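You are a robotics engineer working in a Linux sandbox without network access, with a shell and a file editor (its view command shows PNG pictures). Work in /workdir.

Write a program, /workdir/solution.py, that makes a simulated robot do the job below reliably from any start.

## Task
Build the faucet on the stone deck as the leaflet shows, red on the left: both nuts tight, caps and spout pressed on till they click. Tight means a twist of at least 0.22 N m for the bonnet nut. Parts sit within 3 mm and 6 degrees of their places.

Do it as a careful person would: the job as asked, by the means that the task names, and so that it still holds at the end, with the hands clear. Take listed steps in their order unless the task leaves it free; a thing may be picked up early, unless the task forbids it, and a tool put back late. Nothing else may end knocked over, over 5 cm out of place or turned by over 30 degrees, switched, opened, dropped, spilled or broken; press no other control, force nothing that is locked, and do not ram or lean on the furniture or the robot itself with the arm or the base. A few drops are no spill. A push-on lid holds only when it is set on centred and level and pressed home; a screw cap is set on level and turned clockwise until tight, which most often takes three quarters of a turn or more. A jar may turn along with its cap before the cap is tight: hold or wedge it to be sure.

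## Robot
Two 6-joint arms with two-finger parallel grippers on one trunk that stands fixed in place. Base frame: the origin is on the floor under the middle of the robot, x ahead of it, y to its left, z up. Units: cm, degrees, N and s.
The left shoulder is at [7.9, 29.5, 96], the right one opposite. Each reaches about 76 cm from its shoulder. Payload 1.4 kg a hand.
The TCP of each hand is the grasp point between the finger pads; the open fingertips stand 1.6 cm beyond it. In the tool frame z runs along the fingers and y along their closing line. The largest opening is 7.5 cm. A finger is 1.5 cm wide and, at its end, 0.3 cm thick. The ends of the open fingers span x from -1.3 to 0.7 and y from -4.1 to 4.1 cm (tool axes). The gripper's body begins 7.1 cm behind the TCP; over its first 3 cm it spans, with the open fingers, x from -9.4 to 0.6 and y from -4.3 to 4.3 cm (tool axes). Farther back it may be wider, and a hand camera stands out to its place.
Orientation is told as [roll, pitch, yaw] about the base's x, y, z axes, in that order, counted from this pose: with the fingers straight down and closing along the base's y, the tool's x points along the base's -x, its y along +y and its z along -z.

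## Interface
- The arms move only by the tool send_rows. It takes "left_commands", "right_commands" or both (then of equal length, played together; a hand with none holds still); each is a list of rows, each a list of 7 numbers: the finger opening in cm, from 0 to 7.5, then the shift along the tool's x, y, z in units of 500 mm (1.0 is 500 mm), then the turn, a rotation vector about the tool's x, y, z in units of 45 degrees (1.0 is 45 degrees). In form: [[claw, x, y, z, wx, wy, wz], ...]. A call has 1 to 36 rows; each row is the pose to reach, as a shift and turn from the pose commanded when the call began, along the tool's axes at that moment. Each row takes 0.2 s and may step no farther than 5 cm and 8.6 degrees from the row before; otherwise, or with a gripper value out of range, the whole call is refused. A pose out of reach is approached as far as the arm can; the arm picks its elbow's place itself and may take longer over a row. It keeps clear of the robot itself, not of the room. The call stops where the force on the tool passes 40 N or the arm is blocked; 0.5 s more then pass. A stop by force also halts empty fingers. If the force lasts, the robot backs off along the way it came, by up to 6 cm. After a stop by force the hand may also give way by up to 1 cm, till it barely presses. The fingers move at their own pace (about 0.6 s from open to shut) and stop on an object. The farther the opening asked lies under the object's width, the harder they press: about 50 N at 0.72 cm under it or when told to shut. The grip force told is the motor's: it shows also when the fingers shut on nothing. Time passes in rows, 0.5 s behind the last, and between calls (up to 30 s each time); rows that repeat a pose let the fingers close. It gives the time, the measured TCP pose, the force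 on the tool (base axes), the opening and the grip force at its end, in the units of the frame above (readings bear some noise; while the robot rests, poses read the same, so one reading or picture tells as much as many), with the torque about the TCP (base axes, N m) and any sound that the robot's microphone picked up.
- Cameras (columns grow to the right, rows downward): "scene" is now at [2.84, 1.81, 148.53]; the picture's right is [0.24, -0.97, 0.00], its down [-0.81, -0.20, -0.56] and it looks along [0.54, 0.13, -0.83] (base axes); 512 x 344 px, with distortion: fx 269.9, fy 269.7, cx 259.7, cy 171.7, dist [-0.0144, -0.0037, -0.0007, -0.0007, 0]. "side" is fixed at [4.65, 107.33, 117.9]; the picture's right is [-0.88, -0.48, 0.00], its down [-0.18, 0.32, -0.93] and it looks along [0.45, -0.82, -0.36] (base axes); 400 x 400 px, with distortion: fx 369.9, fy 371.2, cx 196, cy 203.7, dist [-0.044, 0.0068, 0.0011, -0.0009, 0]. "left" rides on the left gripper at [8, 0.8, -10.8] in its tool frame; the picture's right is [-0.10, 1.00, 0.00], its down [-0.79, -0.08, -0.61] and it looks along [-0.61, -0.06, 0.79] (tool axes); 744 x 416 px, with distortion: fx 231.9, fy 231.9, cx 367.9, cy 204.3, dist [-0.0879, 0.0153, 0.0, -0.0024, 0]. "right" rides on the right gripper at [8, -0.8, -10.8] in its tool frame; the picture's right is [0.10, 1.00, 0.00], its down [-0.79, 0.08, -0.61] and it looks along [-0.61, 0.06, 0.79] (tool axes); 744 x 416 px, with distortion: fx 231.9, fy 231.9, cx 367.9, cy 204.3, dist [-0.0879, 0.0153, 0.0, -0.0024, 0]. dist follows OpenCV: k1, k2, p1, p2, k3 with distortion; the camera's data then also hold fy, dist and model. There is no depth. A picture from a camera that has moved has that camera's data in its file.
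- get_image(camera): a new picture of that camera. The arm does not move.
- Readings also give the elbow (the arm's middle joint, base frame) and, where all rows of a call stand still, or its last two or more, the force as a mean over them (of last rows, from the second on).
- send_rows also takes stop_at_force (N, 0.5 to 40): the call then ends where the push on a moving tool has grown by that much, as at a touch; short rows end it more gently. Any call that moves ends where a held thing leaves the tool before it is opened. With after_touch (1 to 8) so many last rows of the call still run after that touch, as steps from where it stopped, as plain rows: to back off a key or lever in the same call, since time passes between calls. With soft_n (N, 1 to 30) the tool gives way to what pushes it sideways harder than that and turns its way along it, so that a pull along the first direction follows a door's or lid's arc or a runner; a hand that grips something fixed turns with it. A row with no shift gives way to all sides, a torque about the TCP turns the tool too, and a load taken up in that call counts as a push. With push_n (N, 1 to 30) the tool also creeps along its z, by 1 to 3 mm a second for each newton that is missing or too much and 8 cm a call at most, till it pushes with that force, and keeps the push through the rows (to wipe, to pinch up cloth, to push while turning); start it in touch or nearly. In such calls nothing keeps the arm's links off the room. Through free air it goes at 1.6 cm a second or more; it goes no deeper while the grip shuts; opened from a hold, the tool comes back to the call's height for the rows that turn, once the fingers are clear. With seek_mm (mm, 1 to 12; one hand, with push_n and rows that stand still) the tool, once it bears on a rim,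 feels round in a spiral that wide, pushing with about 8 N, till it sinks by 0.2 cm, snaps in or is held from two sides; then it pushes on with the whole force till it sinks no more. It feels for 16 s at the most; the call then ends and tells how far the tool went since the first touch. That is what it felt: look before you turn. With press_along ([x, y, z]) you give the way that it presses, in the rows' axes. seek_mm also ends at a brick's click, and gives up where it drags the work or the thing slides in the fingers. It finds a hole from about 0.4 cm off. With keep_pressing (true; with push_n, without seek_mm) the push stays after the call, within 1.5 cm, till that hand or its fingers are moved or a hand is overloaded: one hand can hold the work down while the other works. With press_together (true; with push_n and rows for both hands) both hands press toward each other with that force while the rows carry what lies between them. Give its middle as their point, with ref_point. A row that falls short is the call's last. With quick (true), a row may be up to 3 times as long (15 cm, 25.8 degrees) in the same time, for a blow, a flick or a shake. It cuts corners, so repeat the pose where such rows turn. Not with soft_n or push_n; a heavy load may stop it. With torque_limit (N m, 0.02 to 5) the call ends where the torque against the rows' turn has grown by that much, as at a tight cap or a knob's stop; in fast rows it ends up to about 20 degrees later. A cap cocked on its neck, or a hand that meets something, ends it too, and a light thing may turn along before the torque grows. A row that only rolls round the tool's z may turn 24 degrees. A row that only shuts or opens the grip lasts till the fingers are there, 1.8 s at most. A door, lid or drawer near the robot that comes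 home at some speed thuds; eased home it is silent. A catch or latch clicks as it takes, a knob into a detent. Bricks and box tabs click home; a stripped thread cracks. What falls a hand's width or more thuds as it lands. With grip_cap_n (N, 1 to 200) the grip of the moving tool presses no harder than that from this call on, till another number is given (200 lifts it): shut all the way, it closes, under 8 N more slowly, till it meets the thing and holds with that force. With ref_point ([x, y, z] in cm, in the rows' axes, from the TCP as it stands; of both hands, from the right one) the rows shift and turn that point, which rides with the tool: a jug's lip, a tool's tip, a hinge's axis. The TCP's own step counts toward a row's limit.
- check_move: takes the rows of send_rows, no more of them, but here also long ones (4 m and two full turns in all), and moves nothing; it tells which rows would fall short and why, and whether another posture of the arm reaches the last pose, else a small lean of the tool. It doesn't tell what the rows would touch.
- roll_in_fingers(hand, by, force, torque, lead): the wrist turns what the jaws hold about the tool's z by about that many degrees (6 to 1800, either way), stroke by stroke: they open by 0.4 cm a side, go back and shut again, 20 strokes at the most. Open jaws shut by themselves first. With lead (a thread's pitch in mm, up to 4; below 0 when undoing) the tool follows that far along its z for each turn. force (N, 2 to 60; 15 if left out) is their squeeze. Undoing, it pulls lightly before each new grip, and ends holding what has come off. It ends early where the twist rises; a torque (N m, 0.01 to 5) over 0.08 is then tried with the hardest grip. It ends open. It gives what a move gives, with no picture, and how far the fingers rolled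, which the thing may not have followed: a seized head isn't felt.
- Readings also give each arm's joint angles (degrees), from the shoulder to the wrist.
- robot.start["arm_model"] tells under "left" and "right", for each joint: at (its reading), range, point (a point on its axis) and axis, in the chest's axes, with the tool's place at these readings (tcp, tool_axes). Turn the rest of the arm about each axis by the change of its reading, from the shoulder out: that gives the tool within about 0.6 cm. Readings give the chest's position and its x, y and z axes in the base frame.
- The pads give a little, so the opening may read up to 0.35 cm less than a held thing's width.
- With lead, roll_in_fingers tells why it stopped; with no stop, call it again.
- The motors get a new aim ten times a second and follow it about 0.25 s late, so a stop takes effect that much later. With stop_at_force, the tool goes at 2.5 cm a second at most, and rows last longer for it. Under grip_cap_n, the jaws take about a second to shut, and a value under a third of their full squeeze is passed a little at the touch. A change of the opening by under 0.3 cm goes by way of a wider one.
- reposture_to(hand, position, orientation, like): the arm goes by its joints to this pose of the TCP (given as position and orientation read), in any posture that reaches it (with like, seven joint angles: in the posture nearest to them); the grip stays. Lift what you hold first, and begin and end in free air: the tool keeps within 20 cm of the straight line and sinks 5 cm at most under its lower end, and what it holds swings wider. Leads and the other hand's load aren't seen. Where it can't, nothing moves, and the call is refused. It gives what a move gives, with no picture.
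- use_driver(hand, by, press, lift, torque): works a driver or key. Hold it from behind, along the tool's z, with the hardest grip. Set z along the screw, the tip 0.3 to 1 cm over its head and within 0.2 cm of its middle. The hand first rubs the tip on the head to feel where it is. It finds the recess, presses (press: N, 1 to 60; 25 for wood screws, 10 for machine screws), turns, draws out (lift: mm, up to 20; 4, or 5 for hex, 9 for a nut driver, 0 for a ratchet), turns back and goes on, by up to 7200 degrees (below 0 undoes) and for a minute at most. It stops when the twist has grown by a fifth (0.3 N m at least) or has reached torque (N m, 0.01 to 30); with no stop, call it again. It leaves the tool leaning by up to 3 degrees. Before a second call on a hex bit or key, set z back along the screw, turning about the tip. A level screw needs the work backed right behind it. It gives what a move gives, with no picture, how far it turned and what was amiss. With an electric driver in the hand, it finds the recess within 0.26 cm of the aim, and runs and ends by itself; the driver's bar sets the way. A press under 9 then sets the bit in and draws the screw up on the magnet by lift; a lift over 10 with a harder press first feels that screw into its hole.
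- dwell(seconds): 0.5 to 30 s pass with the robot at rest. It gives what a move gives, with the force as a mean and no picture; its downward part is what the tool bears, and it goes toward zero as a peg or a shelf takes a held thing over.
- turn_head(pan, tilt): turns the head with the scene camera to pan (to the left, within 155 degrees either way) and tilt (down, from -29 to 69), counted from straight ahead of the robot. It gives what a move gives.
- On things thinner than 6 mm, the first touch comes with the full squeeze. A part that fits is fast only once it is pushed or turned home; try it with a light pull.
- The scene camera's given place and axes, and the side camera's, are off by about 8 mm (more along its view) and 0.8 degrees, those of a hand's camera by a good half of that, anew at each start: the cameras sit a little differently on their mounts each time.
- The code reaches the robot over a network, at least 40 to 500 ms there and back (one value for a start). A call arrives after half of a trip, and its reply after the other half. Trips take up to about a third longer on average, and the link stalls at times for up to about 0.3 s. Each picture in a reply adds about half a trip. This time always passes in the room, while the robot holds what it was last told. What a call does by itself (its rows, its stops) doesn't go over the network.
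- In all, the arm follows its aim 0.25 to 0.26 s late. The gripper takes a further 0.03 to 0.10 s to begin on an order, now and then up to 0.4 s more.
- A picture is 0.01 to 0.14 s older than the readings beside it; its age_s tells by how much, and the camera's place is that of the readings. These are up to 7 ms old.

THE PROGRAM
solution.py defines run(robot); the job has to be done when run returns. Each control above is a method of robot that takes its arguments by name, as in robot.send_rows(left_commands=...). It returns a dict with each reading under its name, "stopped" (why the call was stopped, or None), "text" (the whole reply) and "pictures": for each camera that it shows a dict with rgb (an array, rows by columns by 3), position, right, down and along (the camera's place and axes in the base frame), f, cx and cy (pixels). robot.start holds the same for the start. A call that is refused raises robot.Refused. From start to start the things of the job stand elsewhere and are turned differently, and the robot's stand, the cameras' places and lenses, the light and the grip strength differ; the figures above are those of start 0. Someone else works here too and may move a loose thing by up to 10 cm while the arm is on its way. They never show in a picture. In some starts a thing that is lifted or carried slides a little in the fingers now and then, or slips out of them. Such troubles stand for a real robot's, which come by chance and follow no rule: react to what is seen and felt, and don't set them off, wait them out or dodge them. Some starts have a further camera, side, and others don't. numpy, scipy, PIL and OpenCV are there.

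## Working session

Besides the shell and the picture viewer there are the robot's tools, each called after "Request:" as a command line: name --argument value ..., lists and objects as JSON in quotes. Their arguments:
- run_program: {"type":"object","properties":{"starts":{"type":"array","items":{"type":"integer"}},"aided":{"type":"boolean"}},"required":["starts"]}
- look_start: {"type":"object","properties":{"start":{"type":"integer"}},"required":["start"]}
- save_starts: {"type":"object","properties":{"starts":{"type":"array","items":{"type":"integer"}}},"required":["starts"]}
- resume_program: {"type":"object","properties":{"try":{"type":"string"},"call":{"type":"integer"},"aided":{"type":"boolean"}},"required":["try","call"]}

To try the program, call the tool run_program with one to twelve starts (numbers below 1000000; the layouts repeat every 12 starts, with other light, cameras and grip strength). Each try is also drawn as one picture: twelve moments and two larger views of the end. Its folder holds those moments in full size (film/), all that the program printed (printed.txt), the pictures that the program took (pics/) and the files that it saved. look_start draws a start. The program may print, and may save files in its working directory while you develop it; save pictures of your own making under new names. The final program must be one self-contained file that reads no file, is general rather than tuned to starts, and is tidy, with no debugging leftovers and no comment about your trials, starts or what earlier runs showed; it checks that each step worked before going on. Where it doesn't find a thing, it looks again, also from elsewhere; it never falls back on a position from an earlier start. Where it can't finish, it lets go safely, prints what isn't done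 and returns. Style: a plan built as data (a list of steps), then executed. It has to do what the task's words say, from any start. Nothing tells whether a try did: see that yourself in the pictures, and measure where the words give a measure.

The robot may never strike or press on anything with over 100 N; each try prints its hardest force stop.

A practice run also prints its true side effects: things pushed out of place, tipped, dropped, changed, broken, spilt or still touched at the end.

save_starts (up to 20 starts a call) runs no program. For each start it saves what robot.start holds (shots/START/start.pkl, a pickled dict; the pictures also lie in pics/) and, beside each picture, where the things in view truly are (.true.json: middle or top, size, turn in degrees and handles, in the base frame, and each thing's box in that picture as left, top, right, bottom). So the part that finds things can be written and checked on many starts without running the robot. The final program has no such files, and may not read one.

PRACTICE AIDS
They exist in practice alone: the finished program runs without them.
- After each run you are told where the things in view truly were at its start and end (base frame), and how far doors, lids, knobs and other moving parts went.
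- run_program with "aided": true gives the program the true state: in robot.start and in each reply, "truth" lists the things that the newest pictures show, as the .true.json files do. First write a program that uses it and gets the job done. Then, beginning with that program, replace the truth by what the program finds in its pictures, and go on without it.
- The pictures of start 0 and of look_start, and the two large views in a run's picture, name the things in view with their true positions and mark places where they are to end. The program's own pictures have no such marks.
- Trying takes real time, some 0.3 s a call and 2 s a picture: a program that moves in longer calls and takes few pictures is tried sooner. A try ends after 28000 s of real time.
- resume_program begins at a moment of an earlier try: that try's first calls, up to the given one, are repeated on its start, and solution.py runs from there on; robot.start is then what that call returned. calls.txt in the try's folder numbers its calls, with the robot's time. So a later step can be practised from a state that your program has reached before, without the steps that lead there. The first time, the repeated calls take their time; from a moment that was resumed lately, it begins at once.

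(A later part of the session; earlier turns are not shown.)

```bash
cd /workdir && sed -n '175,214p' runs/021_start1/trace.txt | grep -E "STEP|look|approach" | cut -c1-150; echo; sed -n '405,450p' runs/021_start1/trace.txt | cut -c1-170
```

```text
STEP 14 press_home tall base cold call 373 t 867.9 cpu 169
STEP 15 fit cross handle hot call 373 t 867.9 cpu 169
  approach cross handle at [47.01 45.86 74.4 ] left lean 41 tip 0.45 off 36 spare 19.9
    look[375] t:T.85 ch:T.71 err [-0.07 -0.04  0.01] tilt 0/0 yawerr -0
    look[377] ch:T.68 err [-0.07 -0.04  0.02] tilt 0/1 yawerr -0
    look[384] ch:T.51 err [-0.04 -0.07  0.16] tilt 0/1 yawerr 1 deckpos [-13.32  29.67] foot -2.7 yaw -34
    look[387] d:T.68/.68 rc:T.79 tb:T.43 ch:T.33/.34 err [0.09 0.01 0.05] tilt 2/2 yawerr 0 deckpos [-0.48 10.59] foot 11.1 yaw 0
    look[389] d:T.70/.70 rc:T.77 tb:T.42 ch:T.33/.33 err [ 0.07 -0.01 -0.01] tilt 4/3 yawerr 1 deckpos [-1.18 10.38] foot 8.5 yaw -1
    look[393] d:T.70/.70 rc:T.73 tb:T.43 ch:T.32/.32 err [ 0.14 -0.07  0.06] tilt 3/3 yawerr 0 deckpos [-0.78 10.29] foot 7.9 yaw -1
    look[400] d:T.69/.68 tb:T.42 ch:T.28/.28 err [ 0.17  0.   -0.09] tilt 0/2 yawerr 1 deckpos [-0.98 10.18] foot 4.8 yaw -1
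STEP 16 press_home cross handle hot call 400 t 906.1 cpu 172
STEP 17 square cross handle hot call 400 t 906.1 cpu 172
STEP 18 fit cross handle cold call 400 t 906.1 cpu 172
  approach cross handle at [40.19 20.24 74.04] left lean 41 tip 0.45 off 3 spare 30.7
    look[405] d:T.74/.73 t:T.87 t:T.80 ch:T.70 err [0.   0.01 0.  ] tilt 0/0 yawerr -1
    look[407] ch:T.63 err [ 0. -0. -0.] tilt 0/0 yawerr -1
    look[414] ch:T.40/.43 err [-0.02 -0.1   0.11] tilt 0/0 yawerr 1 deckpos [-20.68   4.24] foot -2.9 yaw -13
    look[417] d:T.74/.74 bc:T.74 bn:T.82 ch:T.34/.35 err [ 0.15 -0.03  0.03] tilt 1/2 yawerr 1 deckpos [ -0.92 -10.12] foot 11.3 yaw -2
    look[419] d:T.73/.73 bc:T.78 bn:T.85 ch:T.36/.37 err [-0.01 -0.07  0.03] tilt 3/3 yawerr 1 deckpos [-1.33 -9.82] foot 8.1 yaw -2
    look[425] d:T.74/.74 bc:T.78 bn:T.87 ch:T.34/.34 err [ 0.03  0.04 -0.03] tilt 1/1 yawerr 0 deckpos [ -0.82 -10.22] foot 8.5 yaw -1
    look[434] d:T.74/.75 bn:T.87 ch:T.33/.33 err [ 0.06 -0.02  0.  ] tilt 0/0 yawerr -0 deckpos [ -1.02 -10.12] foot 4.8 yaw -1
STEP 19 press_home cross handle cold call 434 t 960.1 cpu 175
STEP 20 square cross handle cold call 434 t 960.1 cpu 175
STEP 21 fit red index cap hot call 434 t 960.1 cpu 175
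  approach red index cap at [51.54 61.61 74.39] left lean 45 tip 0.35 off 39 spare 8.9
    look[439] d:T.27/.45 t:F.04/.04 t:T.77 g:T.75/.76 lb:T.92 ric:T.83 err [-2.62 -0.21  0.03] tilt 0/1
    look[441] ric:T.77/.77 err [-2.63 -0.21  0.04] tilt 0/1

    [804] heard: snap
    swung to -41 of -41 F [-12.8  -6.4  -0.9] T [ 0.61 -0.5   0.6 ] gap 2.11
    look[808] d:T.43/.44 lb:T.36 s:T.42/.43 err [ 0.19  0.14 -0.1 ] tilt 0/2 yawerr -3 deckpos [-5.09 -0.59] foot 2.7 yaw 8
  approach spout at [59.78 16.43 83.04] left lean 52 tip 8.8 off 20 spare 9.8
    look[812] ch:T.30/.29 bic:T.83 s:T.39/.39 err [ 0.09  0.18 -0.19] tilt 0/1 yawerr -3 deckpos [-5.09 -0.59] foot 2.7 yaw 8
    look[814] s:T.33/.33 err [ 0.09  0.22 -0.2 ] tilt 0/1 yawerr -4 deckpos [-5.09 -0.59] foot 2.7 yaw 8
    crept in 4, miss [ 0.05 -0.02  0.11]
    shut gap 2.15 force 51.9
    [820] stopped in row 4 (left hand): the torque grew by the amount asked; the commanded pose is now the measured one
    swung to -0 of -5 F [ 1.3 -1.6  0.7] T [0.25 0.14 0.27] gap 2.18
    look[824] s:T.46/.46 err [ 0.1   0.37 -0.05] tilt 0/1 yawerr -5 deckpos [-5.09 -0.59] foot 2.7 yaw 8
  approach spout at [59.78 16.47 83.12] left lean 52 tip 8.8 off 19 spare 10.5
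    look[827] ch:T.35/.35 bic:T.85 s:T.36/.38 err [ 0.16  0.37 -0.01] tilt 0/1 yawerr -4 deckpos [-5.09 -0.59] foot 2.7 yaw 8
    look[829] s:F.27/.29 err [ 0.16  0.37 -0.01] tilt 0/1 yawerr -4 deckpos [-5.09 -0.59] foot 2.7 yaw 8
    crept in 4, miss [ 0.   -0.09  0.  ]
    shut gap 2.15 force 52.3
    [835] stopped in row 3 (left hand): the torque grew by the amount asked; the commanded pose is now the measured one
    swung to 1 of -3 F [-9.1  0.5  0. ] T [ 0.45 -0.52  0.52] gap 2.18
    look[839] s:T.44/.44 err [ 0.08  0.35 -0.06] tilt 0/1 yawerr -5 deckpos [-5.09 -0.59] foot 2.7 yaw 8
STEP 35 press_home spout shank call 839 t 1621.1 cpu 220
STEP 36 inspect call 839 t 1621.1 cpu 220
STEP 37 square cross handle hot call 846 t 1633.3 cpu 221
  approach cross handle at [59.76 26.81 85.25] left lean 45 tip 0.45 off 8 spare 11.9
    look[848] d:T.59/.62 t:T.83 tb:T.45 g:T.90 lb:T.48 lr:T.58 wrc:T.31 s:T.39/.38 ch:T.31/.31 err [ 0.21 -0.01 -0.06] tilt 0/1 yawerr -0 deckpos [-1.08 10.18] foot 4.8 y
    look[850] ch:T.26/.26 err [ 0.21 -0.02 -0.06] tilt 0/1 yawerr -0 deckpos [-1.08 10.18] foot 4.8 yaw 4
    crept in 4, miss [-0.05 -0.06 -0.17]
    shut gap 6.7 force 52.4
    swung to -3 of -4 F [ 5.5 -2.9  2.2] T [0.02 0.17 0.13] gap 6.7
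    look[860] d:T.56/.58 tb:T.46 ch:T.28/.27 err [ 0.15 -0.02 -0.03] tilt 0/1 yawerr 0 deckpos [-0.98 10.18] foot 4.8 yaw 0
STEP 38 square cross handle cold call 860 t 1651.5 cpu 222
STEP 39 square spout shank call 860 t 1651.5 cpu 222
  approach spout at [59.81 16.63 83.03] left lean 52 tip 8.8 off 24 spare 9.8
    look[863] ch:T.38/.38 ch:T.30/.30 bic:T.82 s:T.48/.47 err [ 0.16 -0.03 -0.13] tilt 0/1 yawerr 1 deckpos [-5.09 -0.59] foot 2.7 yaw 8
    look[865] s:T.43/.43 err [ 0.17 -0.03 -0.14] tilt 0/1 yawerr 0 deckpos [-5.09 -0.59] foot 2.7 yaw 8
    crept in 4, miss [-0.01  0.04  0.02]
    shut gap 2.15 force 52.2
    [871] stopped in row 4 (left hand): the torque grew by the amount asked; the commanded pose is now the measured one
    swung to -1 of -8 F [-6.5  3.8 -1.9] T [-0.06  0.18 -0.03] gap 2.15
    look[875] s:T.58/.58 err [-0.02  0.04 -0.13] tilt 0/0 yawerr -0 deckpos [-5.09 -0.59] foot 2.7 yaw 8
  approach spout at [59.79 16.61 83.13] left lean 49 tip 8.8 off 23 spare 9.4
    look[878] ch:T.36/.37 ch:T.29/.32 bic:T.84 s:T.49/.48 err [-0.02  0.01 -0.09] tilt 0/0 yawerr -0 deckpos [-5.09 -0.59] foot 2.7 yaw 8
    look[880] s:T.42/.42 err [ 0.01  0.02 -0.08] tilt 0/0 yawerr -0 deckpos [-5.09 -0.59] foot 2.7 yaw 8
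    crept in 6, miss [-0.02 -0.05  0.09]
    shut gap 2.15 force 51.6
    [888] stopped in row 5 (left hand): the torque grew by the amount asked; the commanded pose is now the measured one
    swung to -3 of -8 F [-6.8  1.5  0.7] T [0.51 0.02 0.49] gap 2.18
```

View /workdir/runs/021_start1/film.png

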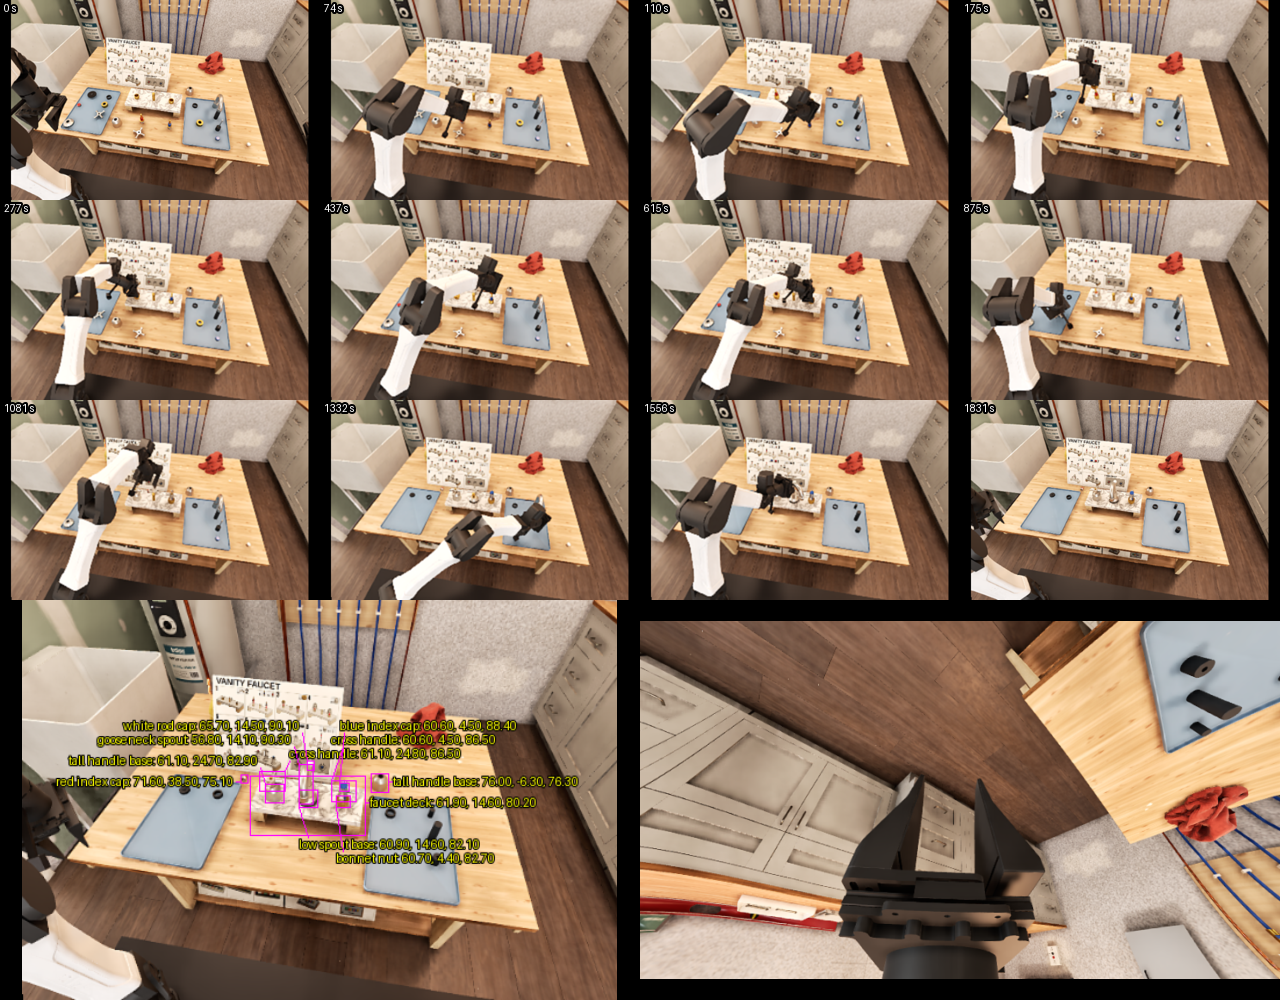

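```bash
cd /workdir && awk '/^STEP 33/,/^STEP 35/' runs/021_start1/trace.txt | grep -v "crept\|shut gap" | head -32 | cut -c1-170; echo ======; awk '/^STEP 33/,/^STEP 35/' runs/021_start11/trace.txt | grep -v "crept\|shut gap" | head -34 | cut -c1-170
```

```text
STEP 33 fit spout shank call 757 t 1480.8 cpu 209
  approach spout at [ 66.85 -19.9   74.19] right lean 71 tip 10.6 off -7 spare 14.8
    look[762] s:T.49/.51 err [ 0.28  0.05 -0.14] tilt 0/0 yawerr 0
    look[764] s:T.31/.42 err [ 0.09  0.33 -0.06] tilt 0/1 yawerr 3
    look[772] s:T.34/.35 err [0.1  0.25 0.37] tilt 3/3 yawerr -1 deckpos [  0.44 -36.5 ] foot -4.0 yaw 3
  insert right lean 71 tip 10.6 off -2 spare 4.1
    look[776] s:T.37/.37 err [-0.23  0.05  0.57] tilt 4/4 yawerr -1 deckpos [-4.85 -3.19] foot 7.1 yaw 39
    look[778] s:T.37/.37 err [-0.14  0.02  0.52] tilt 2/2 yawerr -1 deckpos [-4.45 -2.88] foot 5.8 yaw 39
    look[782] s:T.40/.40 err [-0.15 -0.04  0.49] tilt 3/3 yawerr -1 deckpos [-3.86 -2.27] foot 5.5 yaw 39
    press[784] 8  F [3.5 3.7 5.3] gap 2.15 foot [0.4  1.1  5.76]
    [785] the right tool went since the first touch: [-0.04, -0.04, -1.06] | stopped in row 5 (right hand): it sank and bears again, or is held from two sides; the comman
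    press[785] 8 {'seek_mm': 4} F [-1.9 -1.7  2.3] gap 2.15 foot [0.63 1.28 4.91]
    look[789] s:T.34/.35 err [0.46 0.55 0.76] tilt 3/3 yawerr -1 deckpos [-4.25 -2.97] foot 2.2 yaw 42
STEP 34 square spout shank call 789 t 1536.1 cpu 212
  approach spout at [59.81 16.47 83.58] left lean 71 tip 4.2 off -12 spare 18.5 head-on
    look[795] d:T.66/.69 bn:T.63 tb:T.36 ch:T.24/.24 ch:T.32/.31 bic:F.23 g:T.90 lb:T.39 lr:T.47 wrc:F.18 s:F.20/.21 err [0.46 0.55 0.76] tilt 3/3 yawerr -1 deckpos [-4.2
    look[797] s:F.21/.23 err [0.46 0.55 0.76] tilt 3/3 yawerr -1 deckpos [-4.25 -2.97] foot 2.2 yaw 42
    [804] heard: snap
    swung to -41 of -41 F [-12.8  -6.4  -0.9] T [ 0.61 -0.5   0.6 ] gap 2.11
    look[808] d:T.43/.44 lb:T.36 s:T.42/.43 err [ 0.19  0.14 -0.1 ] tilt 0/2 yawerr -3 deckpos [-5.09 -0.59] foot 2.7 yaw 8
  approach spout at [59.78 16.43 83.04] left lean 52 tip 8.8 off 20 spare 9.8
    look[812] ch:T.30/.29 bic:T.83 s:T.39/.39 err [ 0.09  0.18 -0.19] tilt 0/1 yawerr -3 deckpos [-5.09 -0.59] foot 2.7 yaw 8
    look[814] s:T.33/.33 err [ 0.09  0.22 -0.2 ] tilt 0/1 yawerr -4 deckpos [-5.09 -0.59] foot 2.7 yaw 8
    [820] stopped in row 4 (left hand): the torque grew by the amount asked; the commanded pose is now the measured one
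    swung to -0 of -5 F [ 1.3 -1.6  0.7] T [0.25 0.14 0.27] gap 2.18
    look[824] s:T.46/.46 err [ 0.1   0.37 -0.05] tilt 0/1 yawerr -5 deckpos [-5.09 -0.59] foot 2.7 yaw 8
  approach spout at [59.78 16.47 83.12] left lean 52 tip 8.8 off 19 spare 10.5
    look[827] ch:T.35/.35 bic:T.85 s:T.36/.38 err [ 0.16  0.37 -0.01] tilt 0/1 yawerr -4 deckpos [-5.09 -0.59] foot 2.7 yaw 8
    look[829] s:F.27/.29 err [ 0.16  0.37 -0.01] tilt 0/1 yawerr -4 deckpos [-5.09 -0.59] foot 2.7 yaw 8
    [835] stopped in row 3 (left hand): the torque grew by the amount asked; the commanded pose is now the measured one
    swung to 1 of -3 F [-9.1  0.5  0. ] T [ 0.45 -0.52  0.52] gap 2.18
    look[839] s:T.44/.44 err [ 0.08  0.35 -0.06] tilt 0/1 yawerr -5 deckpos [-5.09 -0.59] foot 2.7 yaw 8
======
STEP 33 fit spout shank call 745 t 1633.4 cpu 427
  approach spout at [ 65.93 -20.6   74.25] right lean 71 tip 10.6 off -8 spare 15.5
    look[750] s:T.60/.60 err [-0.1  -0.03 -0.11] tilt 0/1 yawerr 0
    look[752] s:T.43/.44 err [-0.13 -0.03 -0.08] tilt 0/1 yawerr -0
    look[760] s:T.43/.43 err [-0.    0.02  0.28] tilt 2/2 yawerr 1 deckpos [  6.65 -37.1 ] foot -4.0 yaw 2
  insert right lean 71 tip 10.6 off -8 spare 7.3
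    look[764] s:T.42/.42 err [-0.07 -0.37  0.34] tilt 3/4 yawerr 0 deckpos [-4.76 -2.85] foot 7.6 yaw 37
    look[766] s:T.43/.43 err [-0.06 -0.37  0.22] tilt 3/3 yawerr 0 deckpos [-4.66 -2.75] foot 5.8 yaw 37
    look[773] s:T.44/.44 err [-0.14 -0.36  0.42] tilt 3/3 yawerr 0 deckpos [-4.09 -2.12] foot 4.8 yaw 37
    press[778] 8  F [-1.4 -1.3  5.8] gap 2.13 foot [-0.08  0.9   5.54]
    [779] the right tool went since the first touch: [-0.01, 0.08, -1.2] | stopped in row 5 (right hand): it sank and bears again, or is held from two sides; the commande
    press[779] 8 {'seek_mm': 4} F [-1.5 -0.7  1.9] gap 2.13 foot [0.34 1.25 4.59]
    look[783] s:T.45/.44 err [ 0.38  0.22 -0.15] tilt 3/2 yawerr 1 deckpos [-4.26 -2.83] foot 2.3 yaw 40
STEP 34 square spout shank call 783 t 1697.2 cpu 430
  approach spout at [54.93 16.51 82.89] left lean 49 tip 8.8 off 55 spare 6.5
    look[787] t:T.53/.88 ch:T.35/.35 ric:T.79 wrc:T.21 s:T.44/.48 err [ 0.24  0.05 -0.31] tilt 3/1 yawerr 1 deckpos [-4.26 -2.83] foot 2.3 yaw 40
    look[789] s:T.48/.49 err [ 0.24  0.04 -0.25] tilt 3/1 yawerr 1 deckpos [-4.26 -2.83] foot 2.3 yaw 40
    [795] heard: snap | stopped in row 10 (left hand): the torque grew by the amount asked; the commanded pose is now the measured one
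    swung to -26 of -41 F [-7.7  4.5 -2.3] T [ 0.01 -0.24 -0.16] gap 2.16
    look[799] s:T.38/.47 err [-0.2   0.1  -0.17] tilt 0/1 yawerr -2 deckpos [-4.8  -1.32] foot 2.7 yaw 20
  approach spout at [54.91 16.51 83.14] left lean 36 tip 8.8 off 32 spare 7.9
    look[802] ch:T.33/.33 ric:T.77 bic:T.74 wrc:T.27 s:T.58/.56 err [-0.18  0.07 -0.09] tilt 0/1 yawerr -1 deckpos [-4.8  -1.32] foot 2.7 yaw 20
    look[804] s:T.47/.47 err [-0.23  0.1  -0.09] tilt 0/1 yawerr -2 deckpos [-4.8  -1.32] foot 2.7 yaw 20
    [812] stopped in row 5 (left hand): the torque grew by the amount asked; the commanded pose is now the measured one
    swung to -4 of -18 F [-7.4  2.9 -0.5] T [ 0.18 -0.19 -0.21] gap 2.16
    look[816] s:T.49/.48 err [-0.26  0.16 -0.12] tilt 0/1 yawerr -2 deckpos [-4.8  -1.32] foot 2.7 yaw 20
  approach spout at [54.92 16.52 83.21] left lean 36 tip 8.8 off 31 spare 8.1
    look[819] ch:T.31/.30 ric:T.80 bic:T.66 wrc:T.24 s:T.56/.56 err [-0.25  0.14 -0.03] tilt 0/1 yawerr -2 deckpos [-4.8  -1.32] foot 2.7 yaw 20
    look[821] s:T.43/.43 err [-0.28  0.13 -0.03] tilt 0/1 yawerr -2 deckpos [-4.8  -1.32] foot 2.7 yaw 20
    [830] stopped in row 5 (left hand): the torque grew by the amount asked; the commanded pose is now the measured one
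    swung to -4 of -18 F [-6.5  1.9 -0.1] T [0.68 0.13 0.34] gap 2.16
    look[834] s:T.46/.46 err [-0.16  0.17 -0.11] tilt 0/1 yawerr -2 deckpos [-4.9  -1.33] foot 2.7 yaw 20
  approach spout at [54.92 16.53 83.22] left lean 36 tip 8.8 off 31 spare 8.2
    look[837] ch:T.32/.32 ric:T.81 bic:T.60 s:T.55/.55 err [-0.17  0.16 -0.02] tilt 0/1 yawerr -2 deckpos [-4.9  -1.33] foot 2.7 yaw 20
```

```bash
cd /workdir && for n in 7 24 17 8; do echo == $n; awk '/^STEP 33/,/^STEP 37/' runs/021_start$n/trace.txt | grep -E "press\[|heard|swung|insert|approach|went" | cut -c1-150; done; echo == 3;  awk '/^STEP 33/,/^FAILED/' runs/021_start3/trace.txt | grep -v "crept" | head -48 | cut -c1-200
```

```text
== 7
  approach spout at [ 59.69 -25.51  74.31] right lean 71 tip 10.6 off -3 spare 22.8
  insert right lean 71 tip 10.6 off -44 spare 4.0
    press[677] 8  F [-5.2 -1.6  7.3] gap 2.15 foot [-0.78 -0.3   2.63]
    [678] heard: snap
    press[678] 14  F [-9.1  1.5  9.6] gap 2.15 foot [-0.33 -0.26  2.45]
    press[679] 1  F [-8.3  0.7  1.5] gap 2.15 foot [-0.46 -0.29  2.63]
== 24
  approach spout at [62.36 -9.91 74.17] left lean 71 tip 10.6 off 37 spare 3.1
  insert left lean 71 tip 10.6 off 2 spare 24.7
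    press[688] 8  F [-15.3   0.7   4.6] gap 2.16 foot [-0.6  -0.08  3.06]
    press[689] 14  F [-16.2   0.5  12.5] gap 2.16 foot [ 0.24 -0.05  3.01]
    press[690] 21  F [-17.1   2.2  16.4] gap 2.16 foot [ 1.57 -0.05  3.08]
    press[691] 28  F [-26.8   1.   12.5] gap 2.16 foot [1.55 0.11 3.14]
    press[692] 1  F [-14.8   0.2   4.3] gap 2.16 foot [1.46 0.16 3.25]
  approach spout at [55.53 29.26 82.91] left lean 36 tip 8.8 off 2 spare 10.8
    [707] heard: snap
    press[707] 8  F [-0.2  0.5 13. ] gap 2.16 foot 
    press[708] 1  F [2.3 1.1 8.8] gap 2.16 foot 
== 17
  approach spout at [ 62.68 -16.21  74.32] right lean 78 tip 10.6 off -15 spare 18.9
  insert right lean 78 tip 10.6 off -5 spare 5.2
    press[660] 8  F [-2.2 -2.7  5.4] gap 2.16 foot [-1.    0.06  2.95]
  approach spout at [52.3  25.06 83.31] left lean 41 tip 8.8 off 52 spare 9.1
    swung to -120 of -120 F [-9.1 -2.4 -5.1] T [-0.02 -0.05  0.06] gap 2.16
  approach spout at [52.3  25.06 82.94] left lean 45 tip 4.2 off 67 spare 8.7 head-on
    swung to -22 of -22 F [ 5.  -3.9  2.9] T [-0.07 -0.01  0.07] gap 2.26
  approach spout at [52.31 25.05 83.35] left lean 41 tip 4.2 off 63 spare 8.7 head-on
    swung to -18 of -20 F [ 3.1 -5.   0.2] T [ 0.32 -0.56  0.03] gap 2.16
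  approach spout at [52.31 25.05 83.33] left lean 65 tip 4.2 off -8 spare 25.9 head-on
    [724] heard: snap
    press[724] 8  F [-14.3   0.9  13.7] gap 2.09 foot 
    press[725] 1  F [-11.2   1.7  10.6] gap 2.09 foot 
== 8
  approach spout at [ 58.51 -26.83  74.27] right lean 71 tip 10.6 off -5 spare 24.0
  insert right lean 71 tip 10.6 off -45 spare 6.8
    [629] heard: snap
    press[629] 8  F [-6.9 -2.2  4.3] gap 2.16 foot [-0.58 -0.39  2.51]
    press[630] 1  F [-10.2  -8.4   1. ] gap 2.16 foot [-0.65 -0.44  2.53]
== 3
STEP 33 fit spout shank call 669 t 1450.5 cpu 127
  approach spout at [ 60.25 -12.36  74.26] left lean 71 tip 10.6 off 38 spare 3.1
    look[674]  err [-0.35 -0.21 -0.  ] tilt 0/0 yawerr -1
    look[676] s:T.36/.31 err [-0.35 -0.19 -0.  ] tilt 0/0 yawerr -1
    shut gap 2.16 force 59.1
    look[683] s:T.35/.21 err [-0.26  0.04  0.36] tilt 2/4 yawerr 1 deckpos [  2.7 -37.9] foot -3.8 yaw -1
  insert left lean 71 tip 10.6 off 5 spare 26.7
    look[687] s:T.35/.40 err [-0.41  0.17 -0.05] tilt 1/4 yawerr 0 deckpos [-5.5  0. ] foot 8.3 yaw 0
    look[689] s:T.37/.41 err [-0.34 -0.03 -0.09] tilt 0/4 yawerr -0 deckpos [-5.6  0.1] foot 6.1 yaw 0
    look[693] s:T.38/.42 err [-0.31  0.07 -0.05] tilt 0/4 yawerr 0 deckpos [-4.2  0. ] foot 6.4 yaw 0
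    press[695] 8  F [-2.3  0.3  5.8] gap 2.16 foot [ 1.08 -0.26  5.42]
    [696] the left tool went since the first touch: [-0.1, -0.04, -0.14]
    press[696] 8 {'seek_mm': 4} F [-3.3  1.7  8.9] gap 2.16 foot [ 2.45 -0.42  5.45]
fit spout shank: the spout does not go on
  insert left lean 71 tip 10.6 off 5 spare 26.7
    look[700] s:F.24/.23 err [ 0.66  0.04 -0.73] tilt 13/3 yawerr 1 deckpos [-6.3  0.1] foot 7.7 yaw -1
    look[702] s:F.22/.22 err [ 0.62 -0.01 -0.88] tilt 14/4 yawerr 1 deckpos [-6.6  0.3] foot 5.8 yaw -1
    look[707] s:F.23/.22 err [ 0.56 -0.09 -0.88] tilt 14/4 yawerr 1 deckpos [-5.2  0.1] foot 6.0 yaw -1
    press[712] 8  F [-9.2  1.2  8. ] gap 2.16 foot [-0.92  0.02  5.63]
    [713] the left tool went since the first touch: [-1.25, -0.24, -3.18] | stopped in row 5 (left hand): the force on the tool passed its limit at 44 N (the readings are from after the stop); the com
    press[713] 8 {'seek_mm': 4} F [-12.1   0.1   8.3] gap 2.16 foot [-1.67  0.05  2.49]
    press[714] 14  F [-21.4   1.   14.7] gap 2.16 foot [-1.66  0.04  2.39]
    press[715] 21  F [-27.2   0.6  27.2] gap 2.16 foot [-1.76  0.07  1.76]
    [716] stopped in row 3 (left hand): the force on the tool passed its limit at 47 N (the readings are from after the stop); the commanded pose is now the measured one
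    press[716] 28  F [-22.3  -0.8  14.4] gap 2.16 foot [-1.56  0.07  2.39]
    press[717] 1  F [-5.4  0.1  7.7] gap 2.16 foot [-1.68  0.09  2.54]
    [720] heard: thud, thud
    look[721] s:F.18/.10 err [44.65  4.16 86.23] tilt 104/0 yawerr 64 deckpos [-49.7  -4.2] foot -82.4 yaw -63
STEP 34 square spout shank call 721 t 1564.8 cpu 130
STEP 35 press_home spout shank call 721 t 1564.8 cpu 130
  approach spout at [52.96 25.91 83.15] left lean 36 tip 8.8 off 5 spare 12.0
    look[724] ch:T.30/.30 ch:T.32/.32 ric:T.82 bic:T.71 s:F.16/.16 err [44.65  4.16 86.23] tilt 104/0 yawerr 65 deckpos [-49.7  -4.2] foot -82.4 yaw -64
    look[726] s:F.16/.15 err [44.65  4.16 86.23] tilt 104/0 yawerr 65 deckpos [-49.7  -4.2] foot -82.4 yaw -64
    shut gap 0.0 force 45.4
press_home spout shank: the fingers missed the spout
  searched[733] spout: truth [([5.3, 21.8, 4.0], 104)] (array([66.9 , 25.91, 75.73]), '', 'err [58.45 -2.57 72.41] tilt 104/87 yawerr 62')
press_home spout shank: the spout is out of reach
  surveyed, missing: ['spout']
  off: []
  searched[737] spout: truth [([5.3, 21.8, 4.0], 104)] NOT FOUND
press_home spout shank: cannot find the spout
  surveyed, missing: ['spout']
  off: []
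  searched[790] spout: truth [([5.2, 21.9, 4.0], 105)] NOT FOUND
press_home spout shank: cannot find the spout
  surveyed, missing: ['spout']
  off: []
  searched[843] spout: truth [([5.3, 22.2, 4.2], 110)] NOT FOUND
```

```bash
cd /workdir && for n in 7 24 11 8 17 3 4 1; do echo == $n; awk '/^STEP 31/,/^STEP 33/' runs/021_start$n/trace.txt | grep -E "press\[|heard|insert|approach|went|^press_home|^fit|STEP 32" | sed -E 's/ F \[[^]]* ([-0-9.]+) *\] gap/ Fz \1 gap/; s/approach white rod cap at \[[^]]*\]/appr/; s/press_home white rod cap guide//; s/ +/ /g' | cut -c1-110 | tr '\n' '|' | cut -c1-1100; echo; done
```

```text
== 7
 appr left lean 49 tip 0.75 off 2 spare 7.3| insert left lean 49 tip 0.75 off 0 spare 10.3| press[569] 4 Fz 5.9 gap 1.62 foot [ 4.42 -0.14 8.4 ]| press[570] 9 Fz 11.6 gap 1.62 foot [ 4.5 -0.16 8.09]| press[571] 15 Fz 16.5 gap 1.62 foot [ 4.56 -0.2 7.91]| press[572] 1 Fz 7.9 gap 1.62 foot [ 4.37 -0.09 8.15]|STEP 32 call 576 t 1115.9 cpu 102| appr left lean 56 tip 0.75 off 2 spare 13.2| press[587] 4 Fz 6.8 gap 1.62 foot | press[588] 9 Fz 10.2 gap 1.62 foot | press[589] 15 Fz 18.6 gap 1.62 foot | press[590] 1 Fz 8.5 gap 1.62 foot |: the left hand fell short| appr left lean 52 tip 0.75 off 0 spare 12.1| press[603] 4 Fz 6.5 gap 1.62 foot | press[604] 9 Fz 11.2 gap 1.62 foot | press[605] 15 Fz 17.9 gap 1.62 foot | press[606] 1 Fz 6.7 gap 1.62 foot |: the white rod cap does not go home| appr left lean 56 tip 0.75 off 0 spare 13.1| press[621] 4 Fz 6.4 gap 1.62 foot | press[622] 9 Fz 12.5 gap 1.62 foot | press[623] 15 Fz 17.8 gap 1.62 foot | press[624] 1 Fz 6.9 gap 1.62 foot |: the white rod cap does not go home| appr left lean 56 tip 0.75 off 0 spare 13.0| press[639] 4 Fz 7.9 gap 1.62 foot |

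== 24
 appr left lean 52 tip 0.75 off 3 spare 2.9| insert left lean 52 tip 0.75 off 1 spare 13.3| press[602] 4 Fz 5.6 gap 1.62 foot [ 4.33 -0.1 8.34]| press[603] 9 Fz 11. gap 1.62 foot [ 4.42 -0.1 8.06]| press[604] 15 Fz 17.9 gap 1.62 foot [ 4.54 -0.09 7.86]| press[605] 1 Fz 8.2 gap 1.62 foot [ 4.34 -0.03 8.13]|STEP 32 call 609 t 1185.7 cpu 102| appr left lean 52 tip 0.75 off 1 spare 12.6| press[620] 4 Fz 5. gap 1.62 foot | press[621] 9 Fz 13.1 gap 1.62 foot | press[622] 15 Fz 17.3 gap 1.62 foot | press[623] 1 Fz 6.9 gap 1.62 foot |: the white rod cap does not go home| appr left lean 49 tip 0.75 off 3 spare 11.9| press[638] 4 Fz 7.2 gap 1.62 foot | press[639] 9 Fz 12.2 gap 1.62 foot | press[640] 15 Fz 17.6 gap 1.62 foot | press[641] 1 Fz 7.7 gap 1.62 foot |: the white rod cap does not go home| appr left lean 49 tip 0.75 off 2 spare 11.9| press[656] 4 Fz 5.5 gap 1.62 foot | [657] heard: snap| press[657] 9 Fz 10.8 gap 1.62 foot | press[658] 1 Fz 6. gap 1.62 foot |

== 11
 appr right lean 22 tip 0.75 off -11 spare 25.1| press[676] 3 Fz 6.2 gap 1.59 foot [ -9.01 -27.57 -6.23]| appr left lean 49 tip 0.75 off 1 spare 12.3| insert left lean 49 tip 0.75 off 5 spare 10.6| press[703] 4 Fz 5.5 gap 1.59 foot [4.38 0.01 8.37]| press[704] 9 Fz 12. gap 1.59 foot [ 4.5 -0.02 8.08]| press[705] 15 Fz 18.2 gap 1.59 foot [ 4.55 -0.04 7.85]| press[706] 1 Fz 7.3 gap 1.59 foot [4.38 0.02 8.15]|STEP 32 call 710 t 1583.0 cpu 424| appr left lean 56 tip 0.75 off -1 spare 12.8| press[721] 4 Fz 6.9 gap 1.59 foot | press[722] 9 Fz 12.1 gap 1.59 foot | press[723] 15 Fz 17.3 gap 1.59 foot | press[724] 1 Fz 8.2 gap 1.59 foot |: the white rod cap does not go home| appr left lean 52 tip 0.75 off 3 spare 12.0| press[739] 4 Fz 6.9 gap 1.59 foot | [740] heard: snap| press[740] 9 Fz 12.1 gap 1.59 foot | press[741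] 1 Fz 7.6 gap 1.59 foot |

== 8
 appr right lean 52 tip 0.75 off 58 spare 29.8| insert right lean 52 tip 0.75 off 4 spare 4.1| [592] heard: snap| press[592] 4 Fz 7.1 gap 1.63 foot [4.21 0.18 8.13]| press[593] 1 Fz 8.5 gap 1.63 foot [4.14 0.18 8.13]|STEP 32 call 597 t 1143.4 cpu 135|

== 17
 appr left lean 30 tip 0.75 off 14 spare 11.3| insert left lean 30 tip 0.75 off 4 spare 12.4| [626] heard: snap| press[626] 4 Fz 2.6 gap 1.63 foot [3.63 0.36 8.39]| press[627] 1 Fz 1.4 gap 1.63 foot [3.63 0.35 8.42]|STEP 32 call 631 t 1153.2 cpu 113|

== 3
 appr left lean 41 tip 0.75 off -2 spare 16.5| insert left lean 41 tip 0.75 off 4 spare 10.7| press[646] 4 Fz 6.9 gap 1.62 foot [ 4.5 -0.11 8.22]| press[647] 9 Fz 10.6 gap 1.62 foot [ 4.66 -0.2 7.97]| press[648] 15 Fz 16.9 gap 1.62 foot [ 4.75 -0.26 7.8 ]| press[649] 1 Fz 7.2 gap 1.62 foot [ 4.55 -0.13 8.06]|STEP 32 call 653 t 1425.1 cpu 125| appr left lean 49 tip 0.75 off -2 spare 13.6| [663] heard: snap| press[664] 4 Fz 5.5 gap 1.61 foot | press[665] 1 Fz 3.4 gap 1.61 foot |

== 4
 appr left lean 52 tip 0.75 off 1 spare 2.0| insert left lean 52 tip 0.75 off 2 spare 12.3| press[611] 4 Fz 7. gap 1.6 foot [ 4.47 -0.04 8.32]| press[612] 9 Fz 10.9 gap 1.6 foot [4.57 0.02 8.02]| press[613] 15 Fz 18.5 gap 1.6 foot [4.7 0.01 7.82]| press[614] 1 Fz 5.8 gap 1.6 foot [4.52 0.08 8.12]|STEP 32 call 618 t 1214.4 cpu 166| appr left lean 56 tip 0.75 off 2 spare 13.3| press[631] 4 Fz 6.4 gap 1.6 foot | [632] heard: snap| press[632] 9 Fz 11. gap 1.6 foot | press[633] 1 Fz 8.3 gap 1.6 foot |

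== 1
 appr right lean 22 tip 0.75 off 3 spare 19.4| press[701] 3 Fz 8.9 gap 1.63 foot [-18.33 -24.26 -6.25]| appr left lean 49 tip 0.75 off 0 spare 16.4| insert left lean 49 tip 0.75 off -1 spare 6.5| press[731] 4 Fz 8.4 gap 1.63 foot [ 4.38 -0.15 8.32]| press[732] 9 Fz 11.9 gap 1.63 foot [ 4.44 -0.16 8.06]| press[733] 15 Fz 15. gap 1.63 foot [ 4.48 -0.21 7.87]| press[734] 1 Fz 8.2 gap 1.63 foot [ 4.34 -0.22 8.14]|STEP 32 call 738 t 1455.5 cpu 208| appr left lean 60 tip 0.75 off -1 spare 10.2| press[750] 4 Fz 8.3 gap 1.63 foot | press[751] 9 Fz 11.2 gap 1.63 foot | press[752] 15 Fz 16.6 gap 1.63 foot | [753] heard: snap| press[753] 1 Fz 8.5 gap 1.63 foot |
```

```bash
cd /workdir && awk '/^STEP 31/,/^STEP 33/' runs/021_start7/trace.txt | grep -E "look|STEP|shut" | cut -c1-150 | head -24;  awk '/^STEP 33/,/^FAILED/' runs/021_start4/trace.txt | head -8 | cut -c1-150
```

```text
STEP 31 fit white rod cap guide call 542 t 1064.3 cpu 100
    look[547] t:T.77 t:F.08/.06 wrc:T.31/.32 err [ 0.48 -0.36  0.17] tilt 0/1
    look[549] wrc:T.34/.34 err [ 0.46 -0.31  0.21] tilt 0/1
    shut gap 1.62 force 59.0
    look[556] wrc:T.36/.39 err [0.33 0.05 0.51] tilt 7/2 deckpos [-19.85 -39.12] foot -2.8
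    look[559] lr:T.41 wrc:T.46 err [0.02 0.11 0.04] tilt 5/2 deckpos [ 4.02 -0.36] foot 13.2
    look[561] d:F.41/.42 lr:T.39 wrc:T.49 err [0.03 0.05 0.15] tilt 5/3 deckpos [3.6  0.13] foot 10.3
    look[566] d:F.41/.41 lr:T.44 wrc:T.51 err [0.13 0.07 0.01] tilt 5/3 deckpos [3.8  0.03] foot 9.7
    look[576] d:F.40/.41 lr:T.41 wrc:T.42 err [ 0.36 -0.04  0.07] tilt 2/1 deckpos [3.5  0.02] foot 8.4
STEP 32 press_home white rod cap guide call 576 t 1115.9 cpu 102
    look[579] ch:T.39/.39 bic:T.71 lr:T.34 wrc:T.28 err [ 0.27 -0.06 -0.06] tilt 2/1 deckpos [3.5  0.02] foot 8.4
    look[581] wrc:T.37 err [ 0.21 -0.04 -0.04] tilt 2/1 deckpos [3.5  0.02] foot 8.4
    shut gap 1.62 force 58.9
    look[595] ch:T.39/.39 bic:T.76 lr:T.37 wrc:T.23 err [-0.03 -0.01  0.02] tilt 0/1 deckpos [3.8  0.03] foot 8.4
    look[597] wrc:T.33 err [-0.03  0.    0.02] tilt 0/1 deckpos [3.8  0.03] foot 8.4
    shut gap 1.62 force 58.7
    look[610] d:T.70/.71 lr:T.42 wrc:T.42 err [0.   0.07 0.06] tilt 0/1 deckpos [ 3.8  -0.07] foot 8.4
    look[613] ch:T.38/.38 bic:T.69 lr:T.37 wrc:T.29 err [0.02 0.07 0.05] tilt 0/2 deckpos [ 3.8  -0.07] foot 8.4
    look[615] wrc:T.37 err [0.   0.07 0.05] tilt 0/2 deckpos [ 3.8  -0.07] foot 8.4
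    shut gap 1.62 force 59.1
    look[628] d:T.42/.44 lr:T.46 wrc:T.40 err [0.04 0.07 0.02] tilt 0/2 deckpos [ 3.8  -0.07] foot 8.4
    look[631] ch:T.40/.40 bic:T.72 lr:T.43 wrc:T.27 err [0.06 0.06 0.02] tilt 0/2 deckpos [ 3.8  -0.07] foot 8.4
    look[633] wrc:T.35 err [0.04 0.06 0.02] tilt 0/2 deckpos [ 3.8  -0.07] foot 8.4
    shut gap 1.62 force 59.1
STEP 33 fit spout shank call 637 t 1239.4 cpu 167
  approach spout at [ 62.57 -19.82  74.08] right lean 78 tip 10.6 off -8 spare 20.3
    look[642] s:T.44/.50 err [ 0.36  0.06 -0.11] tilt 0/0 yawerr 0
    look[644] s:T.38/.38 err [ 0.36  0.06 -0.11] tilt 0/0 yawerr 0
    crept in 4, miss [-0.05  0.07 -0.21]
    shut gap 2.15 force 54.9
    look[651] s:T.31/.30 err [ 0.33 -0.06  0.13] tilt 2/1 yawerr 0 deckpos [ -1.54 -38.97] foot -3.7 yaw -3
  insert right lean 78 tip 10.6 off -40 spare 2.7
```

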